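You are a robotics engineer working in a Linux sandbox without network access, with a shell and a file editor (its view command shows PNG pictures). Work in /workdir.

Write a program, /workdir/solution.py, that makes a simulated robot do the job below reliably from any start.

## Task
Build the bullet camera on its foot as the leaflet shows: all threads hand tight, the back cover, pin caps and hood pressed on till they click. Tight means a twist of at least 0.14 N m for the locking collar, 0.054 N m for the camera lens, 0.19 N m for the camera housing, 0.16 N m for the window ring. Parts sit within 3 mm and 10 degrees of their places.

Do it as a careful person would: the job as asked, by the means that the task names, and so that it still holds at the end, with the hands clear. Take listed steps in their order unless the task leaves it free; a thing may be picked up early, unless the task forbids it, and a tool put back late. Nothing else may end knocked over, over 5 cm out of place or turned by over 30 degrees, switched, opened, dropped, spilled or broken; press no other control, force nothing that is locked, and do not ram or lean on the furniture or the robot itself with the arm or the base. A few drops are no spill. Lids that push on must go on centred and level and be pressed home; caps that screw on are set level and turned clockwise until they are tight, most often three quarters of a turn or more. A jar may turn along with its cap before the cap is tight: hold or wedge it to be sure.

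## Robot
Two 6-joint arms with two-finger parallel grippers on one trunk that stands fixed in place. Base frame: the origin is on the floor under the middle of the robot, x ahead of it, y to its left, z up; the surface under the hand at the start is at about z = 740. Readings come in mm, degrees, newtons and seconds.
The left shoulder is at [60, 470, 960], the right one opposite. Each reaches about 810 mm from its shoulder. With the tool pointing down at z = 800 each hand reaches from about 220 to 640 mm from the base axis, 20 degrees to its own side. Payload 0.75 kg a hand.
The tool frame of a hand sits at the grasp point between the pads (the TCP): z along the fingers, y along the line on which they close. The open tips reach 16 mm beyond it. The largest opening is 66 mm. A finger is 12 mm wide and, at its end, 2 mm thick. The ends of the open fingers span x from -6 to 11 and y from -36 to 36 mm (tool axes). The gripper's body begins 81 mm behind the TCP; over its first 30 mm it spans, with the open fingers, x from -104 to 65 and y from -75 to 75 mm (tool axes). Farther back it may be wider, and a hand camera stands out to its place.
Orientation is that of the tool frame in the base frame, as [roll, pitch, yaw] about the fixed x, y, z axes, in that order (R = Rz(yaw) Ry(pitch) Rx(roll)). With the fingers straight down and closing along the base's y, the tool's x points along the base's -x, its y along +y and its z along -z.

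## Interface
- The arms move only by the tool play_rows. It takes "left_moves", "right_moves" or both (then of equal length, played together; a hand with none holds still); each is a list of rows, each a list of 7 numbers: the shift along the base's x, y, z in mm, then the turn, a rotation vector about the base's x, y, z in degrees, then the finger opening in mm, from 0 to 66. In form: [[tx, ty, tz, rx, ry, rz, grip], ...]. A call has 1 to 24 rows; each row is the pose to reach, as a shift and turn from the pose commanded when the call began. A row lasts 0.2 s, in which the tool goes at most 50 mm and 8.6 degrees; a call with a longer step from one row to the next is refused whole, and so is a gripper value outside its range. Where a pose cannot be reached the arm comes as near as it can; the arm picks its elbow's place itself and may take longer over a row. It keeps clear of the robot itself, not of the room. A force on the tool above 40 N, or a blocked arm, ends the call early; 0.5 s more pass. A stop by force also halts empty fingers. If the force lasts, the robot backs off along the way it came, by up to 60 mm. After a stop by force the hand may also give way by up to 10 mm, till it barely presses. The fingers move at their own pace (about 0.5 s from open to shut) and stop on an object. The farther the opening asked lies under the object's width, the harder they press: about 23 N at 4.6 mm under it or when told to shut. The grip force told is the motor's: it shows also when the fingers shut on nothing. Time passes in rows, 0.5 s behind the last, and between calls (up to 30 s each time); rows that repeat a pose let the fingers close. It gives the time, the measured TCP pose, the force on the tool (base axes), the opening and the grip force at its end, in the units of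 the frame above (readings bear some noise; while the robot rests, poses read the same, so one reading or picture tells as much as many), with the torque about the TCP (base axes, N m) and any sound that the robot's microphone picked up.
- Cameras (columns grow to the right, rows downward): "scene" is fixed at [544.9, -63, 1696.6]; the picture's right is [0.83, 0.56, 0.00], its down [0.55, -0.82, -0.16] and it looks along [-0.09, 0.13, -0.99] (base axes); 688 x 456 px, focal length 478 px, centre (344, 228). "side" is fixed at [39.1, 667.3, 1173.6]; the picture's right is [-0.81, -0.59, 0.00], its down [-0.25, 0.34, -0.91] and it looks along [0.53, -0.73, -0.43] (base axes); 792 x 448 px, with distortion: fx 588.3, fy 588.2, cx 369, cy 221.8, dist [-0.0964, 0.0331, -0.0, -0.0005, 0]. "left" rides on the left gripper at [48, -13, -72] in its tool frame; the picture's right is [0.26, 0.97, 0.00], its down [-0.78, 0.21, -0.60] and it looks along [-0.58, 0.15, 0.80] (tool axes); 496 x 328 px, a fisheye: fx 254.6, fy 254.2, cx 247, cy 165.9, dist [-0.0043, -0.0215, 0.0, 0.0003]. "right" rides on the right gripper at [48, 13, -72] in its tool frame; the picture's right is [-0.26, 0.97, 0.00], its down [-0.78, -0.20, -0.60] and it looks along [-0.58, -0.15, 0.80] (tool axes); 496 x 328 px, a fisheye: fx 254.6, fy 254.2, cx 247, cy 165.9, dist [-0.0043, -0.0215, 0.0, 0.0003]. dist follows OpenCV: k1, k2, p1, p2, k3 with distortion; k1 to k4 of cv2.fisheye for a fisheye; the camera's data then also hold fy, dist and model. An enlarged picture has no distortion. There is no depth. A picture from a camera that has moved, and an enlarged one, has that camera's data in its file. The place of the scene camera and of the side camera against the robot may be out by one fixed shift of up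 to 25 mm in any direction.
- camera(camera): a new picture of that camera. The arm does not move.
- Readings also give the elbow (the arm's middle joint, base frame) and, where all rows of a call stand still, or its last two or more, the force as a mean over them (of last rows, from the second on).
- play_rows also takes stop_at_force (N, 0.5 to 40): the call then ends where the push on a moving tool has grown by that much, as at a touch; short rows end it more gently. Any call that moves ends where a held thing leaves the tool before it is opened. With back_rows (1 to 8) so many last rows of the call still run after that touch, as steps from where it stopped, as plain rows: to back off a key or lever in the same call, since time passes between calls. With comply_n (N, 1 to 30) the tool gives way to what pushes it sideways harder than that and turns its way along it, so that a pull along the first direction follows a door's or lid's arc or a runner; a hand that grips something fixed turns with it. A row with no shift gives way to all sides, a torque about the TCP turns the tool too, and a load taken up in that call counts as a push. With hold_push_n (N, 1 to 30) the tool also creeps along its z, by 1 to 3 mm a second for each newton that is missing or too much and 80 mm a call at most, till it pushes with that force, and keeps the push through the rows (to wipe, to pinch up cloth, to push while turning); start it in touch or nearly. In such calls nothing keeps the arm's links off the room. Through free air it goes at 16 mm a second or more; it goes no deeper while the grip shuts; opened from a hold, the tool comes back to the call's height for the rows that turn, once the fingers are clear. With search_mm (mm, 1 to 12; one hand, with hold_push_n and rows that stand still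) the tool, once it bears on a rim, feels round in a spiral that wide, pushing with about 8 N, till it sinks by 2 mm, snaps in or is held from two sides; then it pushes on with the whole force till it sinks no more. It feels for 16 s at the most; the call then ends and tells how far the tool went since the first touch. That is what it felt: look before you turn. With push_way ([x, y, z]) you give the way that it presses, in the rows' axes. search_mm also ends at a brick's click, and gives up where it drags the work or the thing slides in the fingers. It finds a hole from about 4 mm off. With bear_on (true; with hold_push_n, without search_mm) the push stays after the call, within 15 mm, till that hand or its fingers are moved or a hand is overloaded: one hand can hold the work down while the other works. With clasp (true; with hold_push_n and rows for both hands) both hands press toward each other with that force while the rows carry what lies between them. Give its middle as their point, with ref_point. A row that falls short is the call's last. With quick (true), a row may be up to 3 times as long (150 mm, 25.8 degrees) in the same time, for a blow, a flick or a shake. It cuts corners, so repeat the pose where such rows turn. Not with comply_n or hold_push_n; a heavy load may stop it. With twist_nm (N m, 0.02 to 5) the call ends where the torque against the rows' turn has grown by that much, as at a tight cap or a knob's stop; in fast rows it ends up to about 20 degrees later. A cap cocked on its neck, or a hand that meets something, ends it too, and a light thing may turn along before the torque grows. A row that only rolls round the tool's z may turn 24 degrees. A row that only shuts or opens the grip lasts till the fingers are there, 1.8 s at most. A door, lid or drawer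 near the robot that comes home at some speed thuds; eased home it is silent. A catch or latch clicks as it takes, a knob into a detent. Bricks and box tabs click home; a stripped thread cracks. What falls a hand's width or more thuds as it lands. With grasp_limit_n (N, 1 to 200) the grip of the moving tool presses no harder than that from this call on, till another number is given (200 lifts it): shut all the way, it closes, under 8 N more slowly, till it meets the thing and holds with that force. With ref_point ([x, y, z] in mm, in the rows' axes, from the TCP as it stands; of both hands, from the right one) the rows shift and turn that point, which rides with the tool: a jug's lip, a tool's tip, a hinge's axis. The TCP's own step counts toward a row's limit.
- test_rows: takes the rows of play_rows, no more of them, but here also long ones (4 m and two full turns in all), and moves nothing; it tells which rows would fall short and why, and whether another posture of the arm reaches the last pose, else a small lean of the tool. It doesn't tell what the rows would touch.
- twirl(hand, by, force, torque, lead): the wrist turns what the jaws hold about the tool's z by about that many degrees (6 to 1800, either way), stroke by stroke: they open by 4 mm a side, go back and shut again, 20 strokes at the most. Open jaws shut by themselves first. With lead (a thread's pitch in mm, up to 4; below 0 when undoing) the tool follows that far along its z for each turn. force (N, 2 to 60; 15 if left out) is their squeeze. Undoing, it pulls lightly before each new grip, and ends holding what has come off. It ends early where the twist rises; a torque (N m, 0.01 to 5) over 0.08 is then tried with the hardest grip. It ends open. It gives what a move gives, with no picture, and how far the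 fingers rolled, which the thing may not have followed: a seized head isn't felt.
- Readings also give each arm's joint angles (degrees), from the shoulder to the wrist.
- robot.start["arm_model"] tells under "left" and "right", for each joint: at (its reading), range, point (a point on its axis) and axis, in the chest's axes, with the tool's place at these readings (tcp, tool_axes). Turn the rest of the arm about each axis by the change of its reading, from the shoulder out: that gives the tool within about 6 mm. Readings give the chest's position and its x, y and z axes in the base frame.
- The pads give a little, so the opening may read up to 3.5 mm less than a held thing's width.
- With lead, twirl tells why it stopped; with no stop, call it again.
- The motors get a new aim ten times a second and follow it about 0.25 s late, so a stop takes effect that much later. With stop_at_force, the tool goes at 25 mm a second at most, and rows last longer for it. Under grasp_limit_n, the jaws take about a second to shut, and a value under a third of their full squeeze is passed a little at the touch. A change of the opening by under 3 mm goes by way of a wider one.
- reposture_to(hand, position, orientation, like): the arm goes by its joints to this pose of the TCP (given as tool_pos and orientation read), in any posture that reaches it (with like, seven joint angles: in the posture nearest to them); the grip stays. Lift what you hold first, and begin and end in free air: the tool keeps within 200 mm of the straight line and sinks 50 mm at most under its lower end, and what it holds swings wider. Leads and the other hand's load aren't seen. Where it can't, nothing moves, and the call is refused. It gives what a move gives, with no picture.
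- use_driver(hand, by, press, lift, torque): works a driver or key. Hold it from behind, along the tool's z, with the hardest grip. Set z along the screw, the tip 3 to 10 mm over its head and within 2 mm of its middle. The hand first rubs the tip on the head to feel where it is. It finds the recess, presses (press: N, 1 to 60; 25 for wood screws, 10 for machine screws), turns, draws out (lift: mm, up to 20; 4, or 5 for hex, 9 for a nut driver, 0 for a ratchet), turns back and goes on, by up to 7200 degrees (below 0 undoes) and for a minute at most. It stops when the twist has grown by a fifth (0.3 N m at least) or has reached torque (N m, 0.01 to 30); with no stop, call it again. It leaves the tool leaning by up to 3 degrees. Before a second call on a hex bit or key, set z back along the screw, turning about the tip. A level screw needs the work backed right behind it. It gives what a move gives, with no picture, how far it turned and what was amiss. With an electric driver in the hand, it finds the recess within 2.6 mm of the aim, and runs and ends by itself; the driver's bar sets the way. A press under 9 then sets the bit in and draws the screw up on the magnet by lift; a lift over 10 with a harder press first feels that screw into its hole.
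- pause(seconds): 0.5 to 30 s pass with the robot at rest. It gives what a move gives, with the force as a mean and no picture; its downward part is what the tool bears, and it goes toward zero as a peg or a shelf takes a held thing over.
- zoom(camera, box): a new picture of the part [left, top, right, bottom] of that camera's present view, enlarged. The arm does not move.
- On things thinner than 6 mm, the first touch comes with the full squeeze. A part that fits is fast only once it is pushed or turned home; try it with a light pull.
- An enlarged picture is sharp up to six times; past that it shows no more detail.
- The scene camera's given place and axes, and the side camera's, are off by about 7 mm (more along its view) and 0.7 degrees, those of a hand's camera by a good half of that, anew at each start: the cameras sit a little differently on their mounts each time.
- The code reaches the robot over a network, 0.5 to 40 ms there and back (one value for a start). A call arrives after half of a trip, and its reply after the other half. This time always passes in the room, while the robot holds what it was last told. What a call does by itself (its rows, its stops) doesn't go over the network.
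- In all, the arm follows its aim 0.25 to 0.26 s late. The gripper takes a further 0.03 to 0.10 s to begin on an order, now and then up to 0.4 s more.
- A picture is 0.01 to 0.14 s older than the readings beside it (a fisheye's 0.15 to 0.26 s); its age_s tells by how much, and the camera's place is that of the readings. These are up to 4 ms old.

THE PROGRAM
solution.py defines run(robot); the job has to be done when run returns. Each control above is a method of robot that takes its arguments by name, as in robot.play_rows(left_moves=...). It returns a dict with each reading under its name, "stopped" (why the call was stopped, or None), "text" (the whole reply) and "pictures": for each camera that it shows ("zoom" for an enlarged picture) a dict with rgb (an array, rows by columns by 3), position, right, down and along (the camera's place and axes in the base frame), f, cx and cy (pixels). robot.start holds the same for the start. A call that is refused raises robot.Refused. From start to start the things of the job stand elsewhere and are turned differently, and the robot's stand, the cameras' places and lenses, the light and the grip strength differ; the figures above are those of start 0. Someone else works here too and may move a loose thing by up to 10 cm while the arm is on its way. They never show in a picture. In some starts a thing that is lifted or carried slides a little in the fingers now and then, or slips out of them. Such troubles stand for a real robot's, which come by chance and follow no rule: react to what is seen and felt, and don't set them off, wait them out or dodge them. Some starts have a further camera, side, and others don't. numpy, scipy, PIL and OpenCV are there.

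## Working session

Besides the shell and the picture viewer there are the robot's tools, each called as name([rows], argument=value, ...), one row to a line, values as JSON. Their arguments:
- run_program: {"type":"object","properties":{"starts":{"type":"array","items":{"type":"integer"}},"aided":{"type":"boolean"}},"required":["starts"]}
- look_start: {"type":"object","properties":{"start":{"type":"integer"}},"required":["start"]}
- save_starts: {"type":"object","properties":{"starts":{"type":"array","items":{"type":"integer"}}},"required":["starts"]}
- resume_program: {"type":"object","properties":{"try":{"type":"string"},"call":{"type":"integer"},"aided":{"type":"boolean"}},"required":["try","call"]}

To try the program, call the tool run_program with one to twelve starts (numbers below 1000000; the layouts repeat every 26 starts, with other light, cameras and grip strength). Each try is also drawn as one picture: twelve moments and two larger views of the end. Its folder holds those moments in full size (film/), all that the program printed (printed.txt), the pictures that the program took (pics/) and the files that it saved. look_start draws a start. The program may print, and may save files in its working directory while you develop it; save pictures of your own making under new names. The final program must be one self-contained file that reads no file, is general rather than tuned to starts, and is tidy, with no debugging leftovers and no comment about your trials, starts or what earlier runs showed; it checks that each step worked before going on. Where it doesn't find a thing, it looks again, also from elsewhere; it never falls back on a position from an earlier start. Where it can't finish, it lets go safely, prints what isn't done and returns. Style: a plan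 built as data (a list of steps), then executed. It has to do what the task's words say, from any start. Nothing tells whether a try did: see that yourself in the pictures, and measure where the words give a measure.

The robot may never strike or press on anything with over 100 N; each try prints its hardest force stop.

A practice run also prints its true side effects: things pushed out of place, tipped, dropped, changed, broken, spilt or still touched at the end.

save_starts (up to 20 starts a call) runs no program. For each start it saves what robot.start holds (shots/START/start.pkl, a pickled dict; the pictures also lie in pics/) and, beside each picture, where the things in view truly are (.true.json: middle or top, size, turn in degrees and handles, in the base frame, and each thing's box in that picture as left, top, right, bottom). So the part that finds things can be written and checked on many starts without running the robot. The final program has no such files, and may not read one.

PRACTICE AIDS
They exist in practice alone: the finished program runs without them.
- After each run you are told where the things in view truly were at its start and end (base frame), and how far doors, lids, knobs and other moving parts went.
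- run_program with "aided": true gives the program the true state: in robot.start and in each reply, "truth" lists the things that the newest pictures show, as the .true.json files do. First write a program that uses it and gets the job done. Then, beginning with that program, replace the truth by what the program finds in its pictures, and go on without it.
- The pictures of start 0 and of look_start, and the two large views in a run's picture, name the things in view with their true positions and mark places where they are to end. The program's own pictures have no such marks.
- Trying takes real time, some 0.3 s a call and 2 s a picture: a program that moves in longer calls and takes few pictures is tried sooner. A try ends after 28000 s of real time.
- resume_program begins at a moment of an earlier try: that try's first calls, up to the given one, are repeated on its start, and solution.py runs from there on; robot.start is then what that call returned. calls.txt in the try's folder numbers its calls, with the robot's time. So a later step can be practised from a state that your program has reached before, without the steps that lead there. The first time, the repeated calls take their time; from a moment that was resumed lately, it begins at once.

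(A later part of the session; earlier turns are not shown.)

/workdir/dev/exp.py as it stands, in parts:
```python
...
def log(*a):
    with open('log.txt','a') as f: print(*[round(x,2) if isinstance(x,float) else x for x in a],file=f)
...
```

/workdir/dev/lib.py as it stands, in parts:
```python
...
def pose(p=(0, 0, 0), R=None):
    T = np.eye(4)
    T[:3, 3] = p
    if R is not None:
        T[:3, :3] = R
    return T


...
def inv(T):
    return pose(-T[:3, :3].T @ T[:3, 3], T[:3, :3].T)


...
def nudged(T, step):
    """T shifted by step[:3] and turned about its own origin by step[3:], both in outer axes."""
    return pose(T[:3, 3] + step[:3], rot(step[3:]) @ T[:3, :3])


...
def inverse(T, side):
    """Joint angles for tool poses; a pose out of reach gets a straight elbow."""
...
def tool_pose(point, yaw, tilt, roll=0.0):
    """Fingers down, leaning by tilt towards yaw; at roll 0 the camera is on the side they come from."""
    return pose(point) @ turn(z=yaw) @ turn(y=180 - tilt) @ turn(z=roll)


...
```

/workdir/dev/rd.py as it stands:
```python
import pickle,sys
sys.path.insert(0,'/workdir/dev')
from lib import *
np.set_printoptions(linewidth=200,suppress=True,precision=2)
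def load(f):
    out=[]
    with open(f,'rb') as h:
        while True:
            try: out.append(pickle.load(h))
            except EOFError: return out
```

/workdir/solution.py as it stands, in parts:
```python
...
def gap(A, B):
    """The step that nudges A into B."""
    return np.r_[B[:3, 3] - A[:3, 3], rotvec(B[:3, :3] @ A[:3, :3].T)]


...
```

```bash
cd /workdir && tail -n +9 runs/014_start2/log.txt; tail -n +9 runs/013_start18/log.txt | head -34
```

```text
arrive 20 [42.76 55.39 35.56  2.79 69.28  0.67] [ 0.33  0.28 -1.68 -0.16 -0.04  0.25] [-0.19  0.63  0.1   0.23 -0.43 -0.08]
 first [-0.15  1.57 -2.06] [-0.21  0.77  0.08  0.08  0.06 -0.11]
 settle [-1.42 -3.54  5.16] [ 0.14  0.39 -0.07 -0.03  0.07  0.17]
 settle [-1.78 -0.24 -5.47] [ 0.25  0.92 -0.15 -0.03  0.13  0.18]
 settle [ 0.23 -0.06  3.24] [ 0.26  0.54  0.01 -0.09  0.14  0.31]
 down [0.23 0.14 1.84] [ 0.25  0.53  0.3  -0.07 -0.14  0.28]
 down [ 0.46 -0.14  2.33] [ 0.25  0.62  0.01 -0.04  0.06  0.17]
 down [ 0.58 -0.24  2.13] [ 0.25  0.67 -0.03 -0.04  0.06  0.18]
 down [0.37 0.11 0.32] [ 0.24  0.83 -0.06 -0.03  0.12  0.17]
 down [-0.04  0.76 -1.48] [ 0.22  0.87  0.17 -0.01  0.06  0.14]
 down [ 0.48  0.55 -2.08] [ 0.2   0.96  0.14 -0.01 -0.1   0.11]
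arrive 24 [ 38.82  54.6   37.47  17.05  68.24 -36.61] [ 1.27  1.89 -5.43  0.09  0.25  0.48] [-0.35 -0.61  0.05  0.27 -0.38 -0.16]
 first [-0.17  0.31 -5.04] [-0.31 -0.46  0.57  0.24 -0.52 -0.11]
 settle [-3.69 -4.16  0.94] [ 0.19 -0.37  0.19  0.2  -0.09 -0.2 ]
 settle [-0.43 -0.15 -0.69] [ 0.21 -0.35  0.26  0.24 -0.16 -0.14]
 settle [-0.43 -0.22 -0.99] [ 0.26 -0.26  0.24  0.2  -0.14 -0.18]
 down [-0.23 -0.23 -1.81] [ 0.22 -0.12  0.14  0.31 -0.09 -0.28]
 down [-0.21  0.1  -3.4 ] [ 0.23 -0.08  0.34  0.24 -0.28 -0.21]
 down [-0.72  0.55 -5.3 ] [ 0.24 -0.03  0.55  0.19 -0.34 -0.15]
 down [-0.18  0.36 -4.61] [ 0.21  0.12  0.11  0.19 -0.04 -0.19]
 down [-0.49  0.78 -6.71] [ 0.2   0.16  0.42  0.23 -0.25 -0.22]
 down [-0.16  0.68 -6.92] [ 0.19  0.25  0.28  0.23 -0.2  -0.22]
arrive 24 [42.53 50.46 46.78  2.85 59.09  0.49] [-1.07 -1.78  2.27 -0.24 -0.09  0.16] [ 0.34 -0.97  0.54 -0.26 -0.25  0.69]
 first [ 1.09 -0.09 -6.67] [ 0.28 -0.07 -0.08 -0.19  0.07  0.53]
 settle [-0.25  1.47 -6.5 ] [ 0.19  0.42  0.08 -0.11  0.03  0.42]
 settle [1.06 0.19 0.6 ] [ 0.12  0.41 -0.01 -0.07  0.02  0.33]
 settle [-0.19  0.72 -2.3 ] [ 0.08  0.54  0.13 -0.09 -0.06  0.41]
 down [-0.6   1.17 -4.41] [ 0.08  0.65  0.28 -0.08 -0.11  0.4 ]
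 down [-0.58  0.88 -4.71] [ 0.1   0.72  0.21 -0.09 -0.11  0.42]
 down [-0.16  0.69 -5.41] [ 0.09  0.87  0.05 -0.09 -0.1   0.41]
 down [-0.34  0.6  -6.21] [ 0.11  0.88  0.18 -0.09 -0.25  0.43]
 down [-0.34  1.03 -7.31] [ 0.08  0.94  0.25 -0.07 -0.28  0.39]
 down [-0.63  1.49 -8.32] [ 0.07  1.02  0.25 -0.06 -0.15  0.38]
arrive 28 [ 46.73  49.71  49.1  -13.17  57.73  36.01] [-0.8  -2.18  0.79 -0.31 -0.12 -0.34] [ 0.27 -0.87 -0.53 -0.05 -0.11  0.13]
 first [ -2.41   2.97 -17.7 ] [ 0.25  0.18  0.38  0.04 -0.36 -0.01]
 settle [ 0.44  0.99 -5.1 ] [ 0.2   0.64  0.32  0.05 -0.3  -0.04]
 settle [ 0.79  0.97 -1.98] [ 0.11  0.82  0.32 -0.02 -0.34  0.05]
 settle [-0.02  1.   -1.39] [ 0.03  0.77  0.66  0.05 -0.56 -0.  ]
 down [ 0.01  1.23 -2.18] [ 0.04  0.82  0.71 -0.08 -0.6   0.12]
 down [ 0.65  0.43 -0.07] [ 0.04  0.83  0.31  0.02 -0.36 -0.03]
 down [ 0.65  0.27 -1.28] [ 0.04  1.    0.19  0.09 -0.33 -0.06]
 down [ 0.76  0.78 -1.48] [-0.    0.93  0.36  0.09 -0.44 -0.08]
 down [ 0.99  0.8  -1.47] [-0.    0.98  0.27  0.04 -0.37  0.03]
 down [ 0.82  0.63 -0.97] [ 0.03  0.94  0.25  0.04 -0.31  0.05]
arrive 0 [42.52 35.07 69.54  2.69 75.55  0.55] [ 1.71  0.72  0.25 -0.14 -0.01  0.14] [-0.38 -0.73  0.41  0.32  0.23 -0.41]
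 first [  0.09  -0.33 -11.2 ] [-0.31  0.62  0.24  0.25  0.03 -0.24]
 settle [-2.42 -3.1  -1.31] [ 0.14  0.8   0.17  0.25  0.01 -0.1 ]
 settle [-0.76 -0.25 -1.09] [0.22 0.95 0.14 0.24 0.09 0.19]
 settle [ 0.57 -0.37  0.7 ] [ 0.21  0.96 -0.03  0.24  0.14  0.08]
 down [0.27 0.05 0.2 ] [0.2  0.95 0.07 0.24 0.14 0.16]
 down [ 0.19 -0.04  0.6 ] [0.22 0.92 0.05 0.24 0.2  0.08]
 down [ 0.73 -0.18  1.29] [0.19 0.82 0.09 0.24 0.06 0.05]
 down [0.42 0.17 0.3 ] [0.19 0.94 0.08 0.24 0.15 0.05]
 down [0.64 0.15 0.09] [ 0.17  0.91  0.17  0.25 -0.01  0.02]
 down [0.73 0.07 0.88] [ 0.13  0.94 -0.05  0.35  0.28 -0.04]
 stroke 21 [ 2.17 -0.41  1.91] [-0.09 -0.31  0.  ] [-0.22 -0.6  -0.09  0.09 -0.06 -0.39] [ 16.1 -17.   -1.5] [0.1  0.14 0.11]
 stroke 14 [ 1.53 -0.43  2.64] [-0.23 -0.18 -0.06] [-0.25 -0.81  0.16  0.34 -0.11 -0.52] [ 15.9 -16.8  -2. ] [0.13 0.07 0.08]
 stroke 7 [ 1.55 -0.22  2.26] [-0.2  -0.38 -0.05] [-0.21 -0.94  0.53  0.12 -0.45 -0.38] [ 16.5 -15.6  -2.2] [0.15 0.07 0.1 ]
 stroke 0 [ 1.33 -1.05  2.05] [-0.   -0.14 -0.08] [-0.15 -0.51 -0.35  0.15  0.31 -0.37] [10.4 -9.3 -3.6] [-0.04 -0.07  0.07]
 stroke -7 [ 0.32 -0.5  -2.43] [0.07 0.08 0.03] [-0.13  1.2  -0.91  0.2   0.26 -0.24] [-11.6   9.9   1.2] [0.07 0.08 0.02]
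 stroke -14 [ 1.16  0.35 -1.53] [0.1  0.25 0.03] [-0.28  1.32 -1.36  0.33  0.75 -0.36] [-14.5  11.8   0.7] [-0.06 -0.12  0.05]
 stroke -21 [ 0.34 -0.55 -2.21] [-0.16  0.18  0.15] [-0.19  1.12 -0.75  0.45  0.1  -0.24] [-15.1  12.2   0.7] [ 0.01 -0.12  0.1 ]
 stroke -28 [ 0.66  0.32 -1.79] [0.14 0.14 0.09] [-0.2   1.19 -1.06  0.15  0.49 -0.18] [-15.7  13.2   0.3] [-0.01 -0.1   0.09]
 stroke -21 [ 0.24 -1.96  2.01] [-0.17 -0.03  0.06] [ 0.26 -0.58 -0.19 -0.22  0.15  0.56] [ 18.6 -13.7  -2.4] [ 0.04  0.07 -0.11]
 stroke -14 [-0.08 -1.86  2.1 ] [-0.19 -0.06  0.06] [ 0.27 -0.73  0.08 -0.21  0.    0.52] [ 17.  -14.2  -2.8] [ 0.01  0.1  -0.1 ]
 stroke -7 [ 0.95 -2.25  2.62] [-0.05 -0.27  0.23] [ 0.34 -0.52 -0.41 -0.61  0.22  0.87] [ 16.4 -13.9  -1.7] [ 0.03  0.12 -0.09]
 stroke 0 [ 0.05  0.23 -0.67] [-0.08  0.06  0.01] [ 0.1  -0.15 -0.43 -0.08 -0.07  0.22] [ 2.4 -1.5 -1.5] [ 0.07  0.13 -0.09]
 stroke 7 [ 0.68 -0.52 -1.08] [0.   0.08 0.03] [ 0.13  1.17 -1.1  -0.15  0.44  0.28] [-6.6  6.6  1.5] [ 0.02  0.05 -0.07]
 stroke 14 [ 0.4  -0.42 -1.85] [ 0.2   0.05 -0.04] [ 0.18  1.24 -1.12 -0.31  0.49  0.27] [-10.4  10.8   0.2] [-0.11 -0.05 -0.07]
 stroke 21 [ 0.42 -0.78 -1.6 ] [ 0.06 -0.16 -0.07] [ 0.22  1.09 -0.79 -0.4   0.1   0.35] [-13.8  14.5   0.9] [-0.07 -0.04 -0.06]
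 stroke 28 [ 0.54 -0.69 -1.73] [ 0.2  -0.06  0.05] [ 0.22  1.33 -1.28 -0.42  0.53  0.38] [-14.1  14.2   1.3] [-0.1  -0.01 -0.09]
arrive 40 [50.6  59.86 33.66 -1.81 45.09 -1.13] [ 0.3   1.42 -3.27  0.33 -0.12  0.33] [-0.11  0.69  0.18 -0.59 -0.25  0.69]
 first [-1.7   0.28 -5.91] [-0.06  0.87  0.69 -0.62 -0.33  0.69]
 settle [-2.82 -3.73  4.32] [ 0.29  0.68  0.35 -0.67 -0.11  0.78]
 settle [-1.69 -0.76 -3.33] [ 0.41  0.91  0.46 -0.56 -0.24  0.69]
 settle [0.03 0.19 1.28] [ 0.42  0.77  0.51 -0.73 -0.14  0.84]
 down [ 0.33 -0.04  1.19] [ 0.41  0.81  0.49 -0.73 -0.26  0.83]
 down [ 0.33 -0.27  1.49] [ 0.43  0.75  0.59 -0.75 -0.41  0.87]
 down [0.41 0.12 0.49] [ 0.39  0.7   0.88 -0.73 -0.65  0.84]
 down [0.28 0.09 0.79] [ 0.4   0.65  0.93 -0.74 -0.64  0.86]
 down [ 0.3   0.5  -0.12] [ 0.39  0.78  0.76 -0.84 -0.4   1.  ]
 down [-0.15  0.6  -0.73] [ 0.42  0.76  0.86 -0.88 -0.38  1.04]
arrive 50 [ 42.78  61.29  35.68  37.46  46.23 -56.56] [-0.21  0.48 -3.7   0.1  -0.21  0.13] [-0.1   0.61  0.48  0.46 -0.6  -0.69]
 first [-0.42  1.09 -2.27] [-0.14  0.51  0.92  0.46 -0.6  -0.71]
 settle [-3.65 -2.7   4.06] [ 0.24  0.02  1.1   0.15 -0.44 -0.17]
 settle [-1.04 -1.52  0.05] [ 0.38  0.16  0.86  0.17 -0.45 -0.11]
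 settle [ 0.65  0.58 -1.52] [ 0.31  0.36  0.71  0.12 -0.39 -0.15]
 down [ 0.82  0.2  -1.35] [ 0.34  0.45  0.48 -0.05 -0.35  0.18]
 down [ 0.69  0.51 -3.56] [ 0.33  0.57  0.62  0.02 -0.47  0.07]
 down [ 0.2   0.62 -4.25] [ 0.31  0.68  0.48  0.03 -0.21  0.06]
 down [ 0.11  0.84 -6.3 ] [ 0.34  0.73  0.72  0.03 -0.46  0.  ]
 down [-0.03  1.06 -7.82] [ 0.34  0.82  0.77  0.02 -0.5   0.01]
 down [ 0.01  1.13 -5.99] [ 0.29  0.68  0.75  0.13 -0.33 -0.09]
arrive 46 [50.35 54.49 47.8  -1.81 30.47 -1.67] [-1.98 -1.45  1.06 -0.06  0.13  0.3 ] [ 0.43 -0.9   0.55 -0.59 -0.06  0.69]
 first [ -1.5    0.74 -16.64] [ 0.39  0.31  0.81 -0.21 -0.33  0.4 ]
 settle [-0.76  0.17 -6.15] [ 0.4   0.85  0.65 -0.24 -0.1   0.46]
 settle [0.25 0.07 0.47] [ 0.37  0.77  0.77 -0.27 -0.25  0.41]
 settle [ 1.12 -0.56  2.48] [ 0.34  0.73  0.49 -0.36 -0.24  0.56]
 down [ 0.85 -0.15  0.37] [ 0.34  0.87  0.55 -0.37 -0.23  0.56]
 down [ 0.59 -0.37  0.16] [ 0.37  0.92  0.42 -0.43 -0.06  0.62]
 down [ 0.55 -0.14  0.59] [ 0.31  0.78  0.68 -0.09 -0.27  0.29]
 down [0.72 0.04 0.39] [ 0.28  0.78  0.72 -0.05 -0.31  0.23]
 down [0.62 0.15 0.47] [ 0.32  0.73  0.81 -0.38 -0.35  0.56]
 down [ 0.59 -0.07  0.07] [ 0.33  0.8   0.75 -0.41 -0.36  0.6 ]
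arrive 52 [ 57.43  57.3   44.78 -44.96  37.29  56.46] [-3.01 -0.71 -3.12  0.3   0.11 -0.69] [ 0.3   0.53  0.45 -0.31 -0.44  0.17]
```

```bash
cd /workdir && cat > /tmp/a.py <<'E'
from rd import *
C=load('/workdir/runs/014_start2/calls.pkl')
S=pose((60,470,960)); cmd=None; prev=None
for n,name,kw,r in C:
    if 'left_tool_pos' not in r: continue
    T=inv(S)@pose(r['left_tool_pos'],Rotation.from_euler('xyz',r['left_orientation'],degrees=True).as_matrix()); q=inverse(T,1)
    if name=='reposture_to' and kw['hand']=='left': cmd=inv(S)@tool_pose(kw['position'],0,0)
    if name=='play_rows': cmd=nudged(cmd,np.array(kw['left_moves'][-1][:6]))
    aim=inverse(cmd,1)
    if prev is not None and (20<=n<=41 or 64<=n<=75): print(n,'daim',aim-prev[0],'dq',q-prev[1],'q-aim',q-aim,np.array(r['left_force']))
    prev=aim,q
print(C[25][3]['text'])
E
PYTHONPATH=dev python /tmp/a.py
```

```text
Traceback (most recent call last):
  File "/tmp/a.py", line 1, in <module>
    from rd import *
  File "/workdir/dev/rd.py", line 3, in <module>
    from lib import *
  File "/workdir/dev/lib.py", line 9, in <module>
    import cv2
ModuleNotFoundError: No module named 'cv2'
```

```bash
cd /workdir && echo $PYTHONPATH; sed -i '1i import sys; sys.path.insert(0,"/workdir/dev")' /tmp/a.py && python /tmp/a.py
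```

```text
20 daim [-0.29  1.96 -8.2   0.47  4.29 -0.62] dq [ 0.02  2.36 -8.87  0.34  4.72 -0.41] q-aim [ 0.19  0.88  0.51 -0.23  0.43  0.08] [-11.3  11.6  -0.2]
21 daim [-0.04  0.33  3.89  0.11 -4.21 -0.28] dq [-0.02  0.19  3.91  0.27 -4.7  -0.26] q-aim [ 0.21  0.74  0.53 -0.08 -0.06  0.11] [ 3.8 -5.3  3.5]
22 daim [-0.1  -0.41  1.18  0.06 -0.77 -0.16] dq [-0.45 -0.03  1.32  0.17 -0.77 -0.44] q-aim [-0.14  1.12  0.67  0.03 -0.07 -0.17] [ 8.6 -7.7  1.2]
23 daim [ 0.35  0.41 -1.78 -0.18  1.35  0.47] dq [ 0.24 -0.11 -1.7  -0.18  1.29  0.45] q-aim [-0.25  0.59  0.75  0.03 -0.13 -0.18] [ 4.6 -2.6  2.4]
24 daim [ 0.14 -0.31  1.64 -0.02 -1.34  0.08] dq [ 0.13  0.07  1.48  0.03 -1.35 -0.05] q-aim [-0.26  0.97  0.6   0.09 -0.14 -0.31] [ 6.1 -4.7  2.6]
25 daim [ 0.    0.06  0.26  0.01 -0.32 -0.02] dq [ 0.01  0.08 -0.03 -0.   -0.04  0.01] q-aim [-0.25  0.99  0.3   0.07  0.14 -0.28] [ 5.4 -4.5  1.2]
26 daim [ 0.    0.07  0.25  0.01 -0.32 -0.02] dq [ 0.   -0.03  0.54 -0.03 -0.52  0.08] q-aim [-0.25  0.89  0.59  0.04 -0.06 -0.17] [ 6.5 -4.7  1.6]
27 daim [ 0.    0.07  0.25  0.01 -0.32 -0.02] dq [-0.    0.03  0.29  0.01 -0.32 -0.02] q-aim [-0.25  0.84  0.64  0.04 -0.06 -0.18] [ 5.9 -4.   2.6]
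28 daim [ 0.    0.07  0.24  0.01 -0.31 -0.02] dq [ 0.01 -0.09  0.26 -0.   -0.37 -0.01] q-aim [-0.24  0.68  0.66  0.03 -0.12 -0.17] [ 4.7 -3.8  2.7]
29 daim [ 0.    0.08  0.23  0.01 -0.31 -0.02] dq [ 0.02  0.04  0.01 -0.01 -0.25  0.01] q-aim [-0.22  0.64  0.43  0.01 -0.06 -0.14] [ 2.2 -1.2  3.6]
30 daim [ 0.    0.08  0.23  0.01 -0.31 -0.02] dq [ 0.02 -0.01  0.26  0.   -0.15  0.01] q-aim [-0.2   0.55  0.46  0.01  0.1  -0.11] [-2.3  2.5  2.6]
31 daim [ -4.45  -2.49  -4.53  14.28   5.86 -37.36] dq [ -3.9   -0.92  -4.44  14.01   6.14 -37.08] q-aim [ 0.35  2.12  0.56 -0.27  0.38  0.16] [-2.3  1.1 -4.3]
32 daim [-0.22  0.26  4.75  0.78 -4.7  -1.9 ] dq [-0.26  0.11  4.22  0.81 -4.57 -1.95] q-aim [ 0.31  1.97  0.03 -0.24  0.52  0.11] [11.6 -9.7 -0.9]
33 daim [-0.01  0.04  0.9   0.15 -0.88 -0.34] dq [-0.51 -0.05  1.28  0.19 -1.31 -0.26] q-aim [-0.19  1.88  0.42 -0.2   0.09  0.2 ] [11.2 -8.6 -0.4]
34 daim [ 0.55 -0.12  0.05 -0.24 -0.1   0.62] dq [ 0.53 -0.15 -0.02 -0.27 -0.03  0.56] q-aim [-0.21  1.85  0.34 -0.24  0.16  0.14] [ 14.7 -12.2  -0.1]
35 daim [ 0.04 -0.06  0.25  0.01 -0.19 -0.02] dq [-0.01 -0.15  0.27  0.06 -0.22  0.02] q-aim [-0.26  1.76  0.36 -0.2   0.14  0.18] [13.2 -9.6  0.2]
36 daim [ 0.    0.07  0.25  0.05 -0.3  -0.11] dq [ 0.04 -0.06  0.35 -0.06 -0.35 -0.01] q-aim [-0.22  1.62  0.47 -0.31  0.09  0.28] [12.5 -9.9  0.1]
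37 daim [ 0.    0.07  0.24  0.05 -0.3  -0.11] dq [-0.01  0.03  0.04  0.12 -0.12 -0.18] q-aim [-0.23  1.58  0.27 -0.24  0.28  0.21] [11.5 -8.8  0.8]
38 daim [ 0.    0.08  0.24  0.05 -0.3  -0.11] dq [-0.02  0.03  0.03  0.1  -0.23 -0.18] q-aim [-0.24  1.53  0.06 -0.19  0.34  0.15] [10.1 -6.8  0.8]
39 daim [ 0.    0.08  0.23  0.05 -0.3  -0.11] dq [ 0.03 -0.07  0.66  0.05 -0.6  -0.07] q-aim [-0.21  1.38  0.49 -0.19  0.04  0.19] [10.6 -8.4 -0.2]
40 daim [ 0.    0.08  0.23  0.05 -0.29 -0.11] dq [ 0.01  0.04 -0.08  0.01 -0.08 -0.08] q-aim [-0.2   1.34  0.18 -0.23  0.25  0.22] [ 5.3 -3.2  0. ]
41 daim [ 0.    0.09  0.22  0.05 -0.29 -0.11] dq [ 0.01 -0.01  0.36  0.06 -0.34 -0.11] q-aim [-0.19  1.25  0.33 -0.23  0.2   0.22] [ 6.9 -5.1  0.9]
64 daim [ -4.83 -16.29  13.93  17.95  27.36 -38.85] dq [ -4.43 -14.81  13.74  17.67  26.83 -38.4 ] q-aim [ 0.38  2.    0.15 -0.32 -0.23  0.41] [ 10.  -10.4  -0.8]
65 daim [-0.18  1.32  1.98  0.06 -3.29 -0.37] dq [-0.25 -0.03  2.14  0.13 -3.09 -0.53] q-aim [ 0.31  0.65  0.31 -0.25 -0.03  0.24] [ 2.9 -3.2  2.5]
66 daim [ 0.02  0.75  0.91  0.03 -1.66 -0.07] dq [-0.43  0.57  0.97  0.03 -1.63 -0.21] q-aim [-0.14  0.47  0.37 -0.25 -0.01  0.1 ] [-0.6  2.2  2.6]
67 daim [ 0.44  0.15 -0.   -0.01 -0.17  0.44] dq [ 0.36  0.    0.04 -0.   -0.25  0.15] q-aim [-0.22  0.32  0.41 -0.24 -0.09 -0.19] [ 1.4 -0.7  3.4]
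68 daim [ 0.08 -0.01  0.23  0.   -0.23  0.07] dq [ 0.09 -0.02  0.4   0.   -0.29  0.18] q-aim [-0.21  0.31  0.58 -0.24 -0.14 -0.08] [ 2.1 -1.1  3.1]
69 daim [ 0.    0.13  0.17  0.01 -0.3  -0.02] dq [ 0.01  0.14  0.06  0.01 -0.29 -0.11] q-aim [-0.2   0.31  0.47 -0.24 -0.14 -0.16] [ 1.  -0.1  3.6]
70 daim [ 0.    0.13  0.16  0.01 -0.3  -0.02] dq [-0.02  0.16  0.19  0.   -0.36  0.07] q-aim [-0.22  0.35  0.5  -0.24 -0.2  -0.08] [ 0.8 -0.6  4.3]
71 daim [ 0.    0.14  0.16  0.01 -0.3  -0.02] dq [ 0.03  0.24  0.11  0.01 -0.15  0.02] q-aim [-0.19  0.45  0.45 -0.24 -0.06 -0.05] [-1.4  2.2  3.3]
72 daim [ 0.    0.14  0.16  0.01 -0.3  -0.02] dq [ 0.    0.02  0.17  0.   -0.39 -0.02] q-aim [-0.19  0.33  0.46 -0.24 -0.15 -0.05] [ 1.9 -0.2  3. ]
73 daim [ 0.    0.14  0.16  0.01 -0.29 -0.02] dq [ 0.01  0.17  0.06  0.   -0.13  0.01] q-aim [-0.17  0.36  0.37 -0.25  0.01 -0.02] [-0.2 -0.1  2.7]
74 daim [ 0.    0.14  0.15  0.01 -0.29 -0.02] dq [ 0.04  0.11  0.37 -0.1  -0.58  0.05] q-aim [-0.13  0.33  0.59 -0.35 -0.28  0.04] [ 1.9 -0.9  2.6]
75 daim [  4.21  17.34 -35.34 -14.11  -2.38  36.24] dq [  4.13  17.45 -34.56 -13.42  -2.01  36.05] q-aim [-0.22  0.43  1.37  0.34  0.09 -0.15] [-13.6  15.   -0.9]
time: 30.5
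left_tool_pos: [529.9, 23.9, 858.9]
left_orientation: [-176.6, 20.1, 139.3]
left_force: [6.5, -4.7, 1.6]
left_moment: [0.08, 0.11, -0.02]
left_grip_width: 65.9
left_gripper_force: 0.0
left_joint angles: [42.7, 55.5, 0.0, 41.1, 3.0, 63.3, 0.4]
left_elbow: [267.2, 280.1, 1081.0]
right_tool_pos: [328.3, -399.6, 994.6]
right_orientation: [-179.7, -1.1, 179.9]
right_force: [2.5, 1.7, 0.0]
right_moment: [-0.05, 0.03, -0.09]
right_grip_width: 65.9
right_gripper_force: 0.1
right_joint angles: [14.7, -13.1, 0.0, 116.8, 0.0, 77.5, 14.8]
right_elbow: [49.9, -472.0, 1265.9]
left joints allow a turn about the tool's z of: [170.0, -170.0]
chest position: [0.0, 0.2, 960.1]
chest axes: [[1.0, 0.0, 0.0], [0.0, 1.0, 0.0], [0.0, 0.0, 1.0]]
```

```bash
cd /workdir && cat > /tmp/a.py <<'E'
import sys; sys.path.insert(0,"/workdir/dev")
from rd import *
C=load('/workdir/runs/014_start2/calls.pkl')
S=pose((60,470,960)); cmd=None; prev=None
for n,name,kw,r in C:
    if 'left_tool_pos' not in r: continue
    T=inv(S)@pose(r['left_tool_pos'],Rotation.from_euler('xyz',r['left_orientation'],degrees=True).as_matrix()); q=inverse(T,1)
    if name=='reposture_to' and kw['hand']=='left': cmd=inv(S)@tool_pose(kw['position'],0,0)
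    if name=='play_rows': cmd=nudged(cmd,np.array(kw['left_moves'][-1][:6]))
    j=np.array(r['left_joint angles'])[[0,1,3,4,5,6]]
    if (24<=n<=30 or 35<=n<=41 or 68<=n<=74): print(n,j,'q-j',q-j,'cmd->T',gap(cmd,T),np.array(r['left_elbow']),np.array(r['right_tool_pos']),r['right_orientation'])
E
python /tmp/a.py; ls runs/007_start1 runs/009_start2; sed -n 1,200p runs/009_start2/solution.py | tail -32
```

```text
24 [42.7 55.5 40.5  3.  63.9  0.4] q-j [-0.04  0.01  0.08  0.08 -0.15 -0.02] cmd->T [ -0.53   4.22 -14.69   0.98   1.02  -0.01] [ 267.2  280.1 1081. ] [ 328.3 -399.5  994.6] [-179.7, -1.2, 179.9]
25 [42.7 55.5 40.7  3.  63.7  0.4] q-j [-0.03  0.09 -0.16  0.07  0.01 -0.  ] cmd->T [ -0.52   4.02 -13.29   0.98   1.02  -0.01] [ 267.2  280.1 1081. ] [ 328.3 -399.5  994.6] [-179.7, -1.2, 179.9]
26 [42.7 55.5 41.1  3.  63.3  0.4] q-j [-0.03  0.06 -0.01  0.05 -0.11  0.08] cmd->T [ -0.72   4.32 -13.79   0.98   1.02   0.09] [ 267.2  280.1 1081. ] [ 328.3 -399.6  994.6] [-179.7, -1.1, 179.9]
27 [42.7 55.5 41.5  3.  62.8  0.4] q-j [-0.03  0.08 -0.12  0.06  0.07  0.06] cmd->T [ -0.82   4.42 -13.59   0.98   1.02   0.09] [ 267.   279.1 1081. ] [ 328.2 -399.6  994.7] [-179.7, -1.1, 179.9]
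28 [42.7 55.5 41.5  3.  62.6  0.4] q-j [-0.02 -0.01  0.14  0.06 -0.1   0.05] cmd->T [ -0.61   4.13 -11.79   0.85   0.87   0.09] [ 267.   279.1 1081. ] [ 328.2 -399.6  994.7] [-179.7, -1.1, 179.9]
29 [42.7 55.5 41.5  3.  62.4  0.4] q-j [ 0.    0.03  0.15  0.05 -0.15  0.06] cmd->T [-0.21  3.53 -9.99  0.71  0.72  0.09] [ 267.   279.1 1081. ] [ 328.2 -399.6  994.7] [-179.7, -1.1, 179.9]
30 [42.7 55.6 41.8  3.  62.3  0.4] q-j [ 0.02 -0.07  0.11  0.05 -0.2   0.07] cmd->T [-0.71  3.73 -9.39  0.78  0.79  0.09] [ 267.   279.1 1081. ] [ 328.2 -399.6  994.7] [-179.7, -1.1, 179.9]
35 [ 38.6  54.3  43.2  17.8  62.2 -38.2] q-j [-0.02  0.06  0.02  0.04 -0.09 -0.05] cmd->T [ -1.     5.21 -22.61   1.54   1.72   0.36] [ 277.7  296.  1087.1] [ 328.2 -399.6  994.7] [-179.7, -1.1, 179.9]
36 [ 38.6  54.3  43.5  17.8  61.9 -38.3] q-j [ 0.02 -0.01  0.08 -0.01 -0.14  0.04] cmd->T [ -1.19   5.22 -21.81   1.57   1.64   0.4 ] [ 277.7  296.  1087.1] [ 328.2 -399.6  994.8] [-179.7, -1.1, 179.9]
37 [ 38.6  54.3  43.6  17.9  61.7 -38.5] q-j [ 0.01  0.03  0.02  0.01 -0.06  0.06] cmd->T [ -1.19   4.92 -20.21   1.47   1.6    0.3 ] [ 277.7  296.  1087.1] [ 328.1 -399.6  994.8] [-179.7, -1.1, 179.9]
38 [ 38.6  54.3  43.7  17.9  61.4 -38.6] q-j [-0.    0.05 -0.05  0.11  0.01 -0.01] cmd->T [ -0.69   4.52 -18.31   1.31   1.45   0.24] [ 277.7  296.  1087.1] [ 328.1 -399.6  994.8] [-179.7, -1.1, 179.9]
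39 [ 38.6  54.3  44.2  18.   61.  -38.7] q-j [ 0.03 -0.02  0.11  0.07 -0.19  0.02] cmd->T [ -1.18   4.72 -19.01   1.31   1.45   0.34] [ 277.7  296.  1087.1] [ 328.1 -399.7  994.8] [-179.7, -1.1, 179.9]
40 [ 38.6  54.3  44.2  18.   60.8 -38.8] q-j [ 0.04  0.02  0.03  0.08 -0.07  0.04] cmd->T [ -0.88   4.33 -16.91   1.25   1.34   0.29] [ 277.   296.1 1087.2] [ 328.1 -399.7  994.8] [-179.7, -1.1, 179.9]
41 [ 38.6  54.3  44.6  18.1  60.4 -38.9] q-j [ 0.05  0.02 -0.    0.03 -0.01  0.02] cmd->T [ -1.17   4.43 -16.71   1.25   1.34   0.29] [ 277.   296.1 1087.2] [ 328.1 -399.7  994.8] [-179.7, -1.1, 179.9]
68 [42.3 35.6 73.   2.8 70.3  0.1] q-j [-0.   -0.01  0.09  0.05 -0.01  0.04] cmd->T [-0.31  3.93 -5.72  0.67  0.39  0.07] [ 225.   319.8 1169.1] [ 328.3 -400.1  995.4] [-179.8, -1.0, 179.9]
69 [42.3 35.8 73.1  2.8 70.1  0.1] q-j [ 0.01 -0.07  0.05  0.05 -0.11 -0.07] cmd->T [-0.01  3.53 -5.22  0.61  0.31 -0.03] [ 225.1  318.8 1169.2] [ 328.3 -400.1  995.4] [-179.8, -1.0, 179.9]
70 [42.3 35.9 73.3  2.8 69.7  0.1] q-j [-0.01 -0.01  0.05  0.06 -0.06 -0.  ] cmd->T [ 0.09  3.63 -5.62  0.61  0.32  0.07] [ 226.1  319.1 1167.7] [ 328.3 -400.1  995.4] [-179.8, -1.0, 179.9]
71 [42.3 36.1 73.4  2.8 69.6  0.1] q-j [ 0.02  0.03  0.06  0.06 -0.12  0.02] cmd->T [-0.4   3.73 -6.32  0.74  0.47  0.07] [ 225.8  319.  1167. ] [ 328.3 -400.1  995.5] [-179.8, -1.0, 179.9]
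72 [42.3 36.2 73.5  2.8 69.2  0.1] q-j [ 0.02 -0.05  0.13  0.07 -0.11  0.  ] cmd->T [-0.1   3.44 -5.32  0.61  0.32  0.07] [ 226.   318.  1166.9] [ 328.3 -400.1  995.5] [-179.8, -1.0, 179.9]
73 [42.3 36.4 73.5  2.8 69.1  0.1] q-j [ 0.04 -0.08  0.19  0.07 -0.14  0.01] cmd->T [-0.3   3.44 -5.12  0.67  0.39  0.07] [ 227.1  318.1 1166.1] [ 328.3 -400.1  995.5] [-179.8, -1.0, 179.9]
74 [42.4 36.5 73.9  2.8 68.6  0.1] q-j [-0.02 -0.07  0.16 -0.03 -0.22  0.06] cmd->T [-0.39  3.54 -5.92  0.68  0.25  0.07] [ 227.1  318.1 1166.1] [ 328.3 -400.1  995.5] [-179.8, -1.0, 179.9]
runs/007_start1:
calls.txt
film
film.png
log.pkl
pics
printed.txt
solution.py

runs/009_start2:
calls.txt
film
film.png
log.pkl
pics
printed.txt
solution.py
import sys,time,pickle
sys.path.insert(0,'/workdir/dev')
from kin import *
def run(robot):
    A={h:Arm(robot,h) for h in('left','right')}
    log=[]
    A['right'].go(tool([300,-400,1050],0,0))
    a=A['left']; T0=tool([500,50,920],-44,30); a.go(T0); a.go(T0)
    def step(tag,Ts):
        r=a.rows(Ts); log.append((tag,aik(Ts[-1],1),aik(a.T,1),a.q,r['left_force'],r['left_moment'],r['time'],a.T,Ts[-1]))
    a.r=robot.reposture_to(hand='left',position=list(T0[:3,3]),orientation=list(Rot.from_matrix(T0[:3,:3]).as_euler('xyz',degrees=True)))
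    sh=lambda x,y,z,T=T0: pose(T[:3,:3],T[:3,3]+[x,y,z])
    sp=lambda a:T0@pose(Rz(a),[0,0,0])
    for k in range(10): step('C',[sp(0.002*(k%2))])
    for k in range(24): step('A',[sp(0.05*k)])
    for k in range(6): step('B',[sh(0,0,.3*(k%2),sp(1.15))])
    for k in range(6): step('B2',[sh(0,0,2*(k%2),sp(1.15))])
    for k in range(12): step('D',[sp(3*(k%2))])
    for k in range(12): step('E',[sp(3*(k%2)),sh(0,0,1,sp(3*(k%2))),sp(3*(k%2))])
    for k in range(12): step('F',[sh(0,0,1,sp(3*(k%2))),sh(0,0,-1,sp(3*(k%2))),sh(0,0,1,sp(3*(k%2))),sp(3*(k%2)),sp(3*(k%2))])
    pickle.dump(log,open('log.pkl','wb'))
```

```bash
cd /workdir && cat > /tmp/a.py <<'E'
import sys; sys.path.insert(0,"/workdir/dev")
from rd import *
L=pickle.load(open('runs/009_start2/log.pkl','rb'))
for i,l in enumerate(L):
    if l[0] in('C',) or (l[0]=='A' and i%2): continue
    print(l[0],'q-aim',l[2]-l[1],'J6 %.2f'%l[2][5],'pos',(l[7]-l[8])[:3,3],'Mz %.2f'%(np.array(l[5])@l[7][:3,2]))
E
python /tmp/a.py
```

```text
A q-aim [-0.16  0.43  1.17 -0.04 -0.3   0.06] J6 -0.48 pos [ -2.2   4.5 -11.9] Mz 0.03
A q-aim [-0.16  0.46  1.11 -0.04 -0.27  0.16] J6 -0.48 pos [ -2.1   4.4 -11.9] Mz 0.04
A q-aim [-0.15  0.48  1.1  -0.05 -0.28  0.27] J6 -0.47 pos [ -2.1   4.3 -12. ] Mz -0.01
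A q-aim [-0.13  0.5   1.07 -0.13 -0.27  0.36] J6 -0.49 pos [ -2.    4.3 -12. ] Mz -0.15
A q-aim [-0.13  0.52  1.06 -0.14 -0.27  0.47] J6 -0.48 pos [ -2.    4.2 -12.1] Mz -0.15
A q-aim [-0.11  0.49  1.11 -0.15 -0.3   0.59] J6 -0.46 pos [ -2.2   4.2 -12.1] Mz -0.14
A q-aim [-0.12  0.51  1.09 -0.07 -0.3   0.54] J6 -0.61 pos [ -2.2   4.1 -12.2] Mz -0.17
A q-aim [-0.11  0.53  1.08 -0.08 -0.3   0.65] J6 -0.60 pos [ -2.2   4.  -12.3] Mz -0.12
A q-aim [-0.07  0.54  1.05 -0.25 -0.29  0.92] J6 -0.43 pos [ -2.2   3.9 -12.3] Mz -0.09
A q-aim [-0.07  0.54  1.07 -0.06 -0.32  0.09] J6 -1.36 pos [ -2.5   3.6 -12.4] Mz -0.03
A q-aim [-0.06  0.55  1.03 -0.06 -0.29  0.2 ] J6 -1.35 pos [ -2.5   3.5 -12.3] Mz -0.05
A q-aim [-0.07  0.57  1.01 -0.06 -0.28  0.29] J6 -1.36 pos [ -2.4   3.5 -12.3] Mz -0.03
B q-aim [-0.1   0.59  0.99  0.11 -0.28  0.19] J6 -1.51 pos [ -2.4   3.4 -12.4] Mz -0.06
B q-aim [-0.09  0.62  0.99  0.1  -0.31  0.2 ] J6 -1.49 pos [ -2.4   3.3 -12.7] Mz -0.04
B q-aim [-0.07  0.6   0.97  0.01 -0.27  0.2 ] J6 -1.50 pos [ -2.4   3.3 -12.4] Mz -0.06
B q-aim [-0.07  0.62  1.    0.01 -0.32  0.2 ] J6 -1.50 pos [ -2.4   3.3 -12.7] Mz -0.03
B q-aim [-0.07  0.61  0.97  0.01 -0.29  0.2 ] J6 -1.50 pos [ -2.4   3.3 -12.5] Mz -0.03
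B q-aim [-0.06  0.61  1.03  0.01 -0.34  0.21] J6 -1.49 pos [ -2.5   3.3 -12.8] Mz -0.06
B2 q-aim [-0.06  0.6   1.01  0.01 -0.31  0.21] J6 -1.49 pos [ -2.5   3.3 -12.6] Mz -0.02
B2 q-aim [-0.1   0.75  1.12  0.17 -0.37  0.05] J6 -1.64 pos [ -2.8   3.6 -14.8] Mz -0.05
B2 q-aim [-0.1   0.61  1.    0.17 -0.21  0.05] J6 -1.64 pos [ -2.7   3.5 -12.8] Mz -0.07
B2 q-aim [-0.1   0.75  1.13  0.17 -0.38  0.05] J6 -1.64 pos [ -2.8   3.6 -14.9] Mz -0.03
B2 q-aim [-0.1   0.64  0.95  0.17 -0.19  0.05] J6 -1.64 pos [ -2.6   3.4 -12.8] Mz -0.02
B2 q-aim [-0.1   0.74  1.16  0.16 -0.39  0.06] J6 -1.63 pos [ -2.9   3.6 -14.9] Mz -0.01
D q-aim [-0.06  0.67  0.9  -0.06  0.14 -0.28] J6 -0.83 pos [ -3.1   4.  -13.3] Mz 0.04
D q-aim [-0.08  0.68  0.72 -0.01  0.47  0.38] J6 -3.17 pos [ -3.2   4.2 -12.8] Mz -0.06
D q-aim [-0.06  0.67  0.75 -0.25  0.08  0.12] J6 -0.43 pos [ -2.1   3.8 -12.3] Mz 0.12
D q-aim [-0.08  0.67  0.76 -0.12  0.03  0.64] J6 -2.91 pos [ -2.2   3.6 -12.3] Mz -0.13
D q-aim [-0.07  0.73  0.62 -0.12  0.35 -0.16] J6 -0.71 pos [ -2.5   3.8 -12.5] Mz 0.08
D q-aim [-0.06  0.74  0.6  -0.24  0.41  0.47] J6 -3.08 pos [ -2.5   4.  -12.6] Mz -0.08
D q-aim [-0.05  0.72  0.65 -0.27  0.02 -0.03] J6 -0.57 pos [ -1.8   3.3 -12.1] Mz 0.11
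D q-aim [-0.04  0.71  0.71 -0.23  0.24  0.66] J6 -2.88 pos [ -2.6   3.8 -12.7] Mz -0.15
D q-aim [-0.04  0.77  0.59 -0.13  0.04 -0.13] J6 -0.67 pos [ -1.9   2.9 -12.2] Mz 0.05
D q-aim [-0.08  0.73  0.68 -0.    0.26  0.19] J6 -3.35 pos [ -2.6   3.7 -12.7] Mz -0.07
D q-aim [-0.02  0.73  0.71 -0.28 -0.04  0.17] J6 -0.37 pos [ -2.    3.2 -12.4] Mz 0.05
D q-aim [-0.02  0.74  0.71 -0.32  0.22  0.65] J6 -2.90 pos [ -2.5   3.8 -12.9] Mz -0.04
E q-aim [-0.05  0.71  0.72 -0.2  -0.03 -0.17] J6 -0.71 pos [ -2.    3.3 -12.3] Mz 0.19
E q-aim [-0.05  0.74  0.66 -0.14 -0.04  0.33] J6 -3.21 pos [ -1.9   3.  -12.2] Mz -0.06
E q-aim [-0.06  0.79  0.63 -0.05  0.18 -0.11] J6 -0.66 pos [ -2.4   3.3 -12.9] Mz 0.16
E q-aim [-0.07  0.82  0.56 -0.    0.18  0.21] J6 -3.34 pos [ -2.2   3.1 -12.8] Mz -0.06
E q-aim [-0.01  0.78  0.62 -0.36  0.4   0.33] J6 -0.21 pos [ -2.7   3.9 -13.1] Mz 0.06
E q-aim [-0.04  0.83  0.56 -0.31  0.27  0.63] J6 -2.92 pos [ -2.1   3.6 -13. ] Mz -0.08
E q-aim [-0.04  0.86  0.56 -0.27 -0.02 -0.02] J6 -0.57 pos [ -1.5   3.  -12.8] Mz 0.13
E q-aim [-0.02  0.81  0.6  -0.41  0.45  0.63] J6 -2.92 pos [ -2.6   4.1 -13.3] Mz -0.03
E q-aim [-0.06  0.85  0.55 -0.12  0.3  -0.15] J6 -0.69 pos [ -2.3   3.5 -13.2] Mz 0.07
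E q-aim [-0.06  0.84  0.58 -0.09  0.24  0.19] J6 -3.36 pos [ -2.3   3.4 -13.2] Mz -0.02
E q-aim [-0.02  0.83  0.61 -0.21  0.06  0.22] J6 -0.33 pos [ -2.1   3.  -13. ] Mz 0.06
E q-aim [-0.    0.91  0.52 -0.17 -0.06  0.57] J6 -2.98 pos [ -1.8   2.3 -13. ] Mz -0.12
F q-aim [ 0.02  0.86  0.66 -0.31 -0.12  0.23] J6 -0.32 pos [ -2.    2.7 -13.3] Mz 0.04
F q-aim [-0.03  0.86  0.71 -0.08 -0.3   0.22] J6 -3.33 pos [ -1.8   2.4 -13.3] Mz -0.03
F q-aim [-0.04  0.86  0.65 -0.14 -0.02 -0.12] J6 -0.66 pos [ -2.1   3.  -13.5] Mz 0.12
F q-aim [-0.06  0.89  0.63 -0.01 -0.05  0.05] J6 -3.50 pos [ -2.    2.8 -13.5] Mz -0.01
F q-aim [-0.01  0.93  0.51 -0.37  0.35  0.16] J6 -0.39 pos [ -2.3   3.6 -13.9] Mz 0.04
F q-aim [-0.01  0.95  0.46 -0.34  0.45  0.67] J6 -2.88 pos [ -2.4   3.6 -13.9] Mz -0.12
F q-aim [-0.04  0.92  0.57 -0.29  0.11 -0.18] J6 -0.73 pos [ -1.9   3.3 -13.7] Mz 0.13
F q-aim [-0.02  0.91  0.64  0.03  0.02  0.15] J6 -3.40 pos [ -2.6   2.6 -13.9] Mz -0.01
F q-aim [ 0.02  0.94  0.55 -0.03  0.21  0.03] J6 -0.52 pos [ -2.9   2.6 -14. ] Mz 0.06
F q-aim [ 0.03  0.93  0.61 -0.01  0.13  0.2 ] J6 -3.34 pos [ -3.    2.5 -14.1] Mz -0.08
F q-aim [-0.03  0.93  0.62 -0.14 -0.14 -0.1 ] J6 -0.65 pos [ -1.8   2.6 -13.7] Mz 0.10
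F q-aim [ 0.    0.9   0.61 -0.08  0.45  0.32] J6 -3.23 pos [ -3.4   3.5 -14.4] Mz -0.09
```

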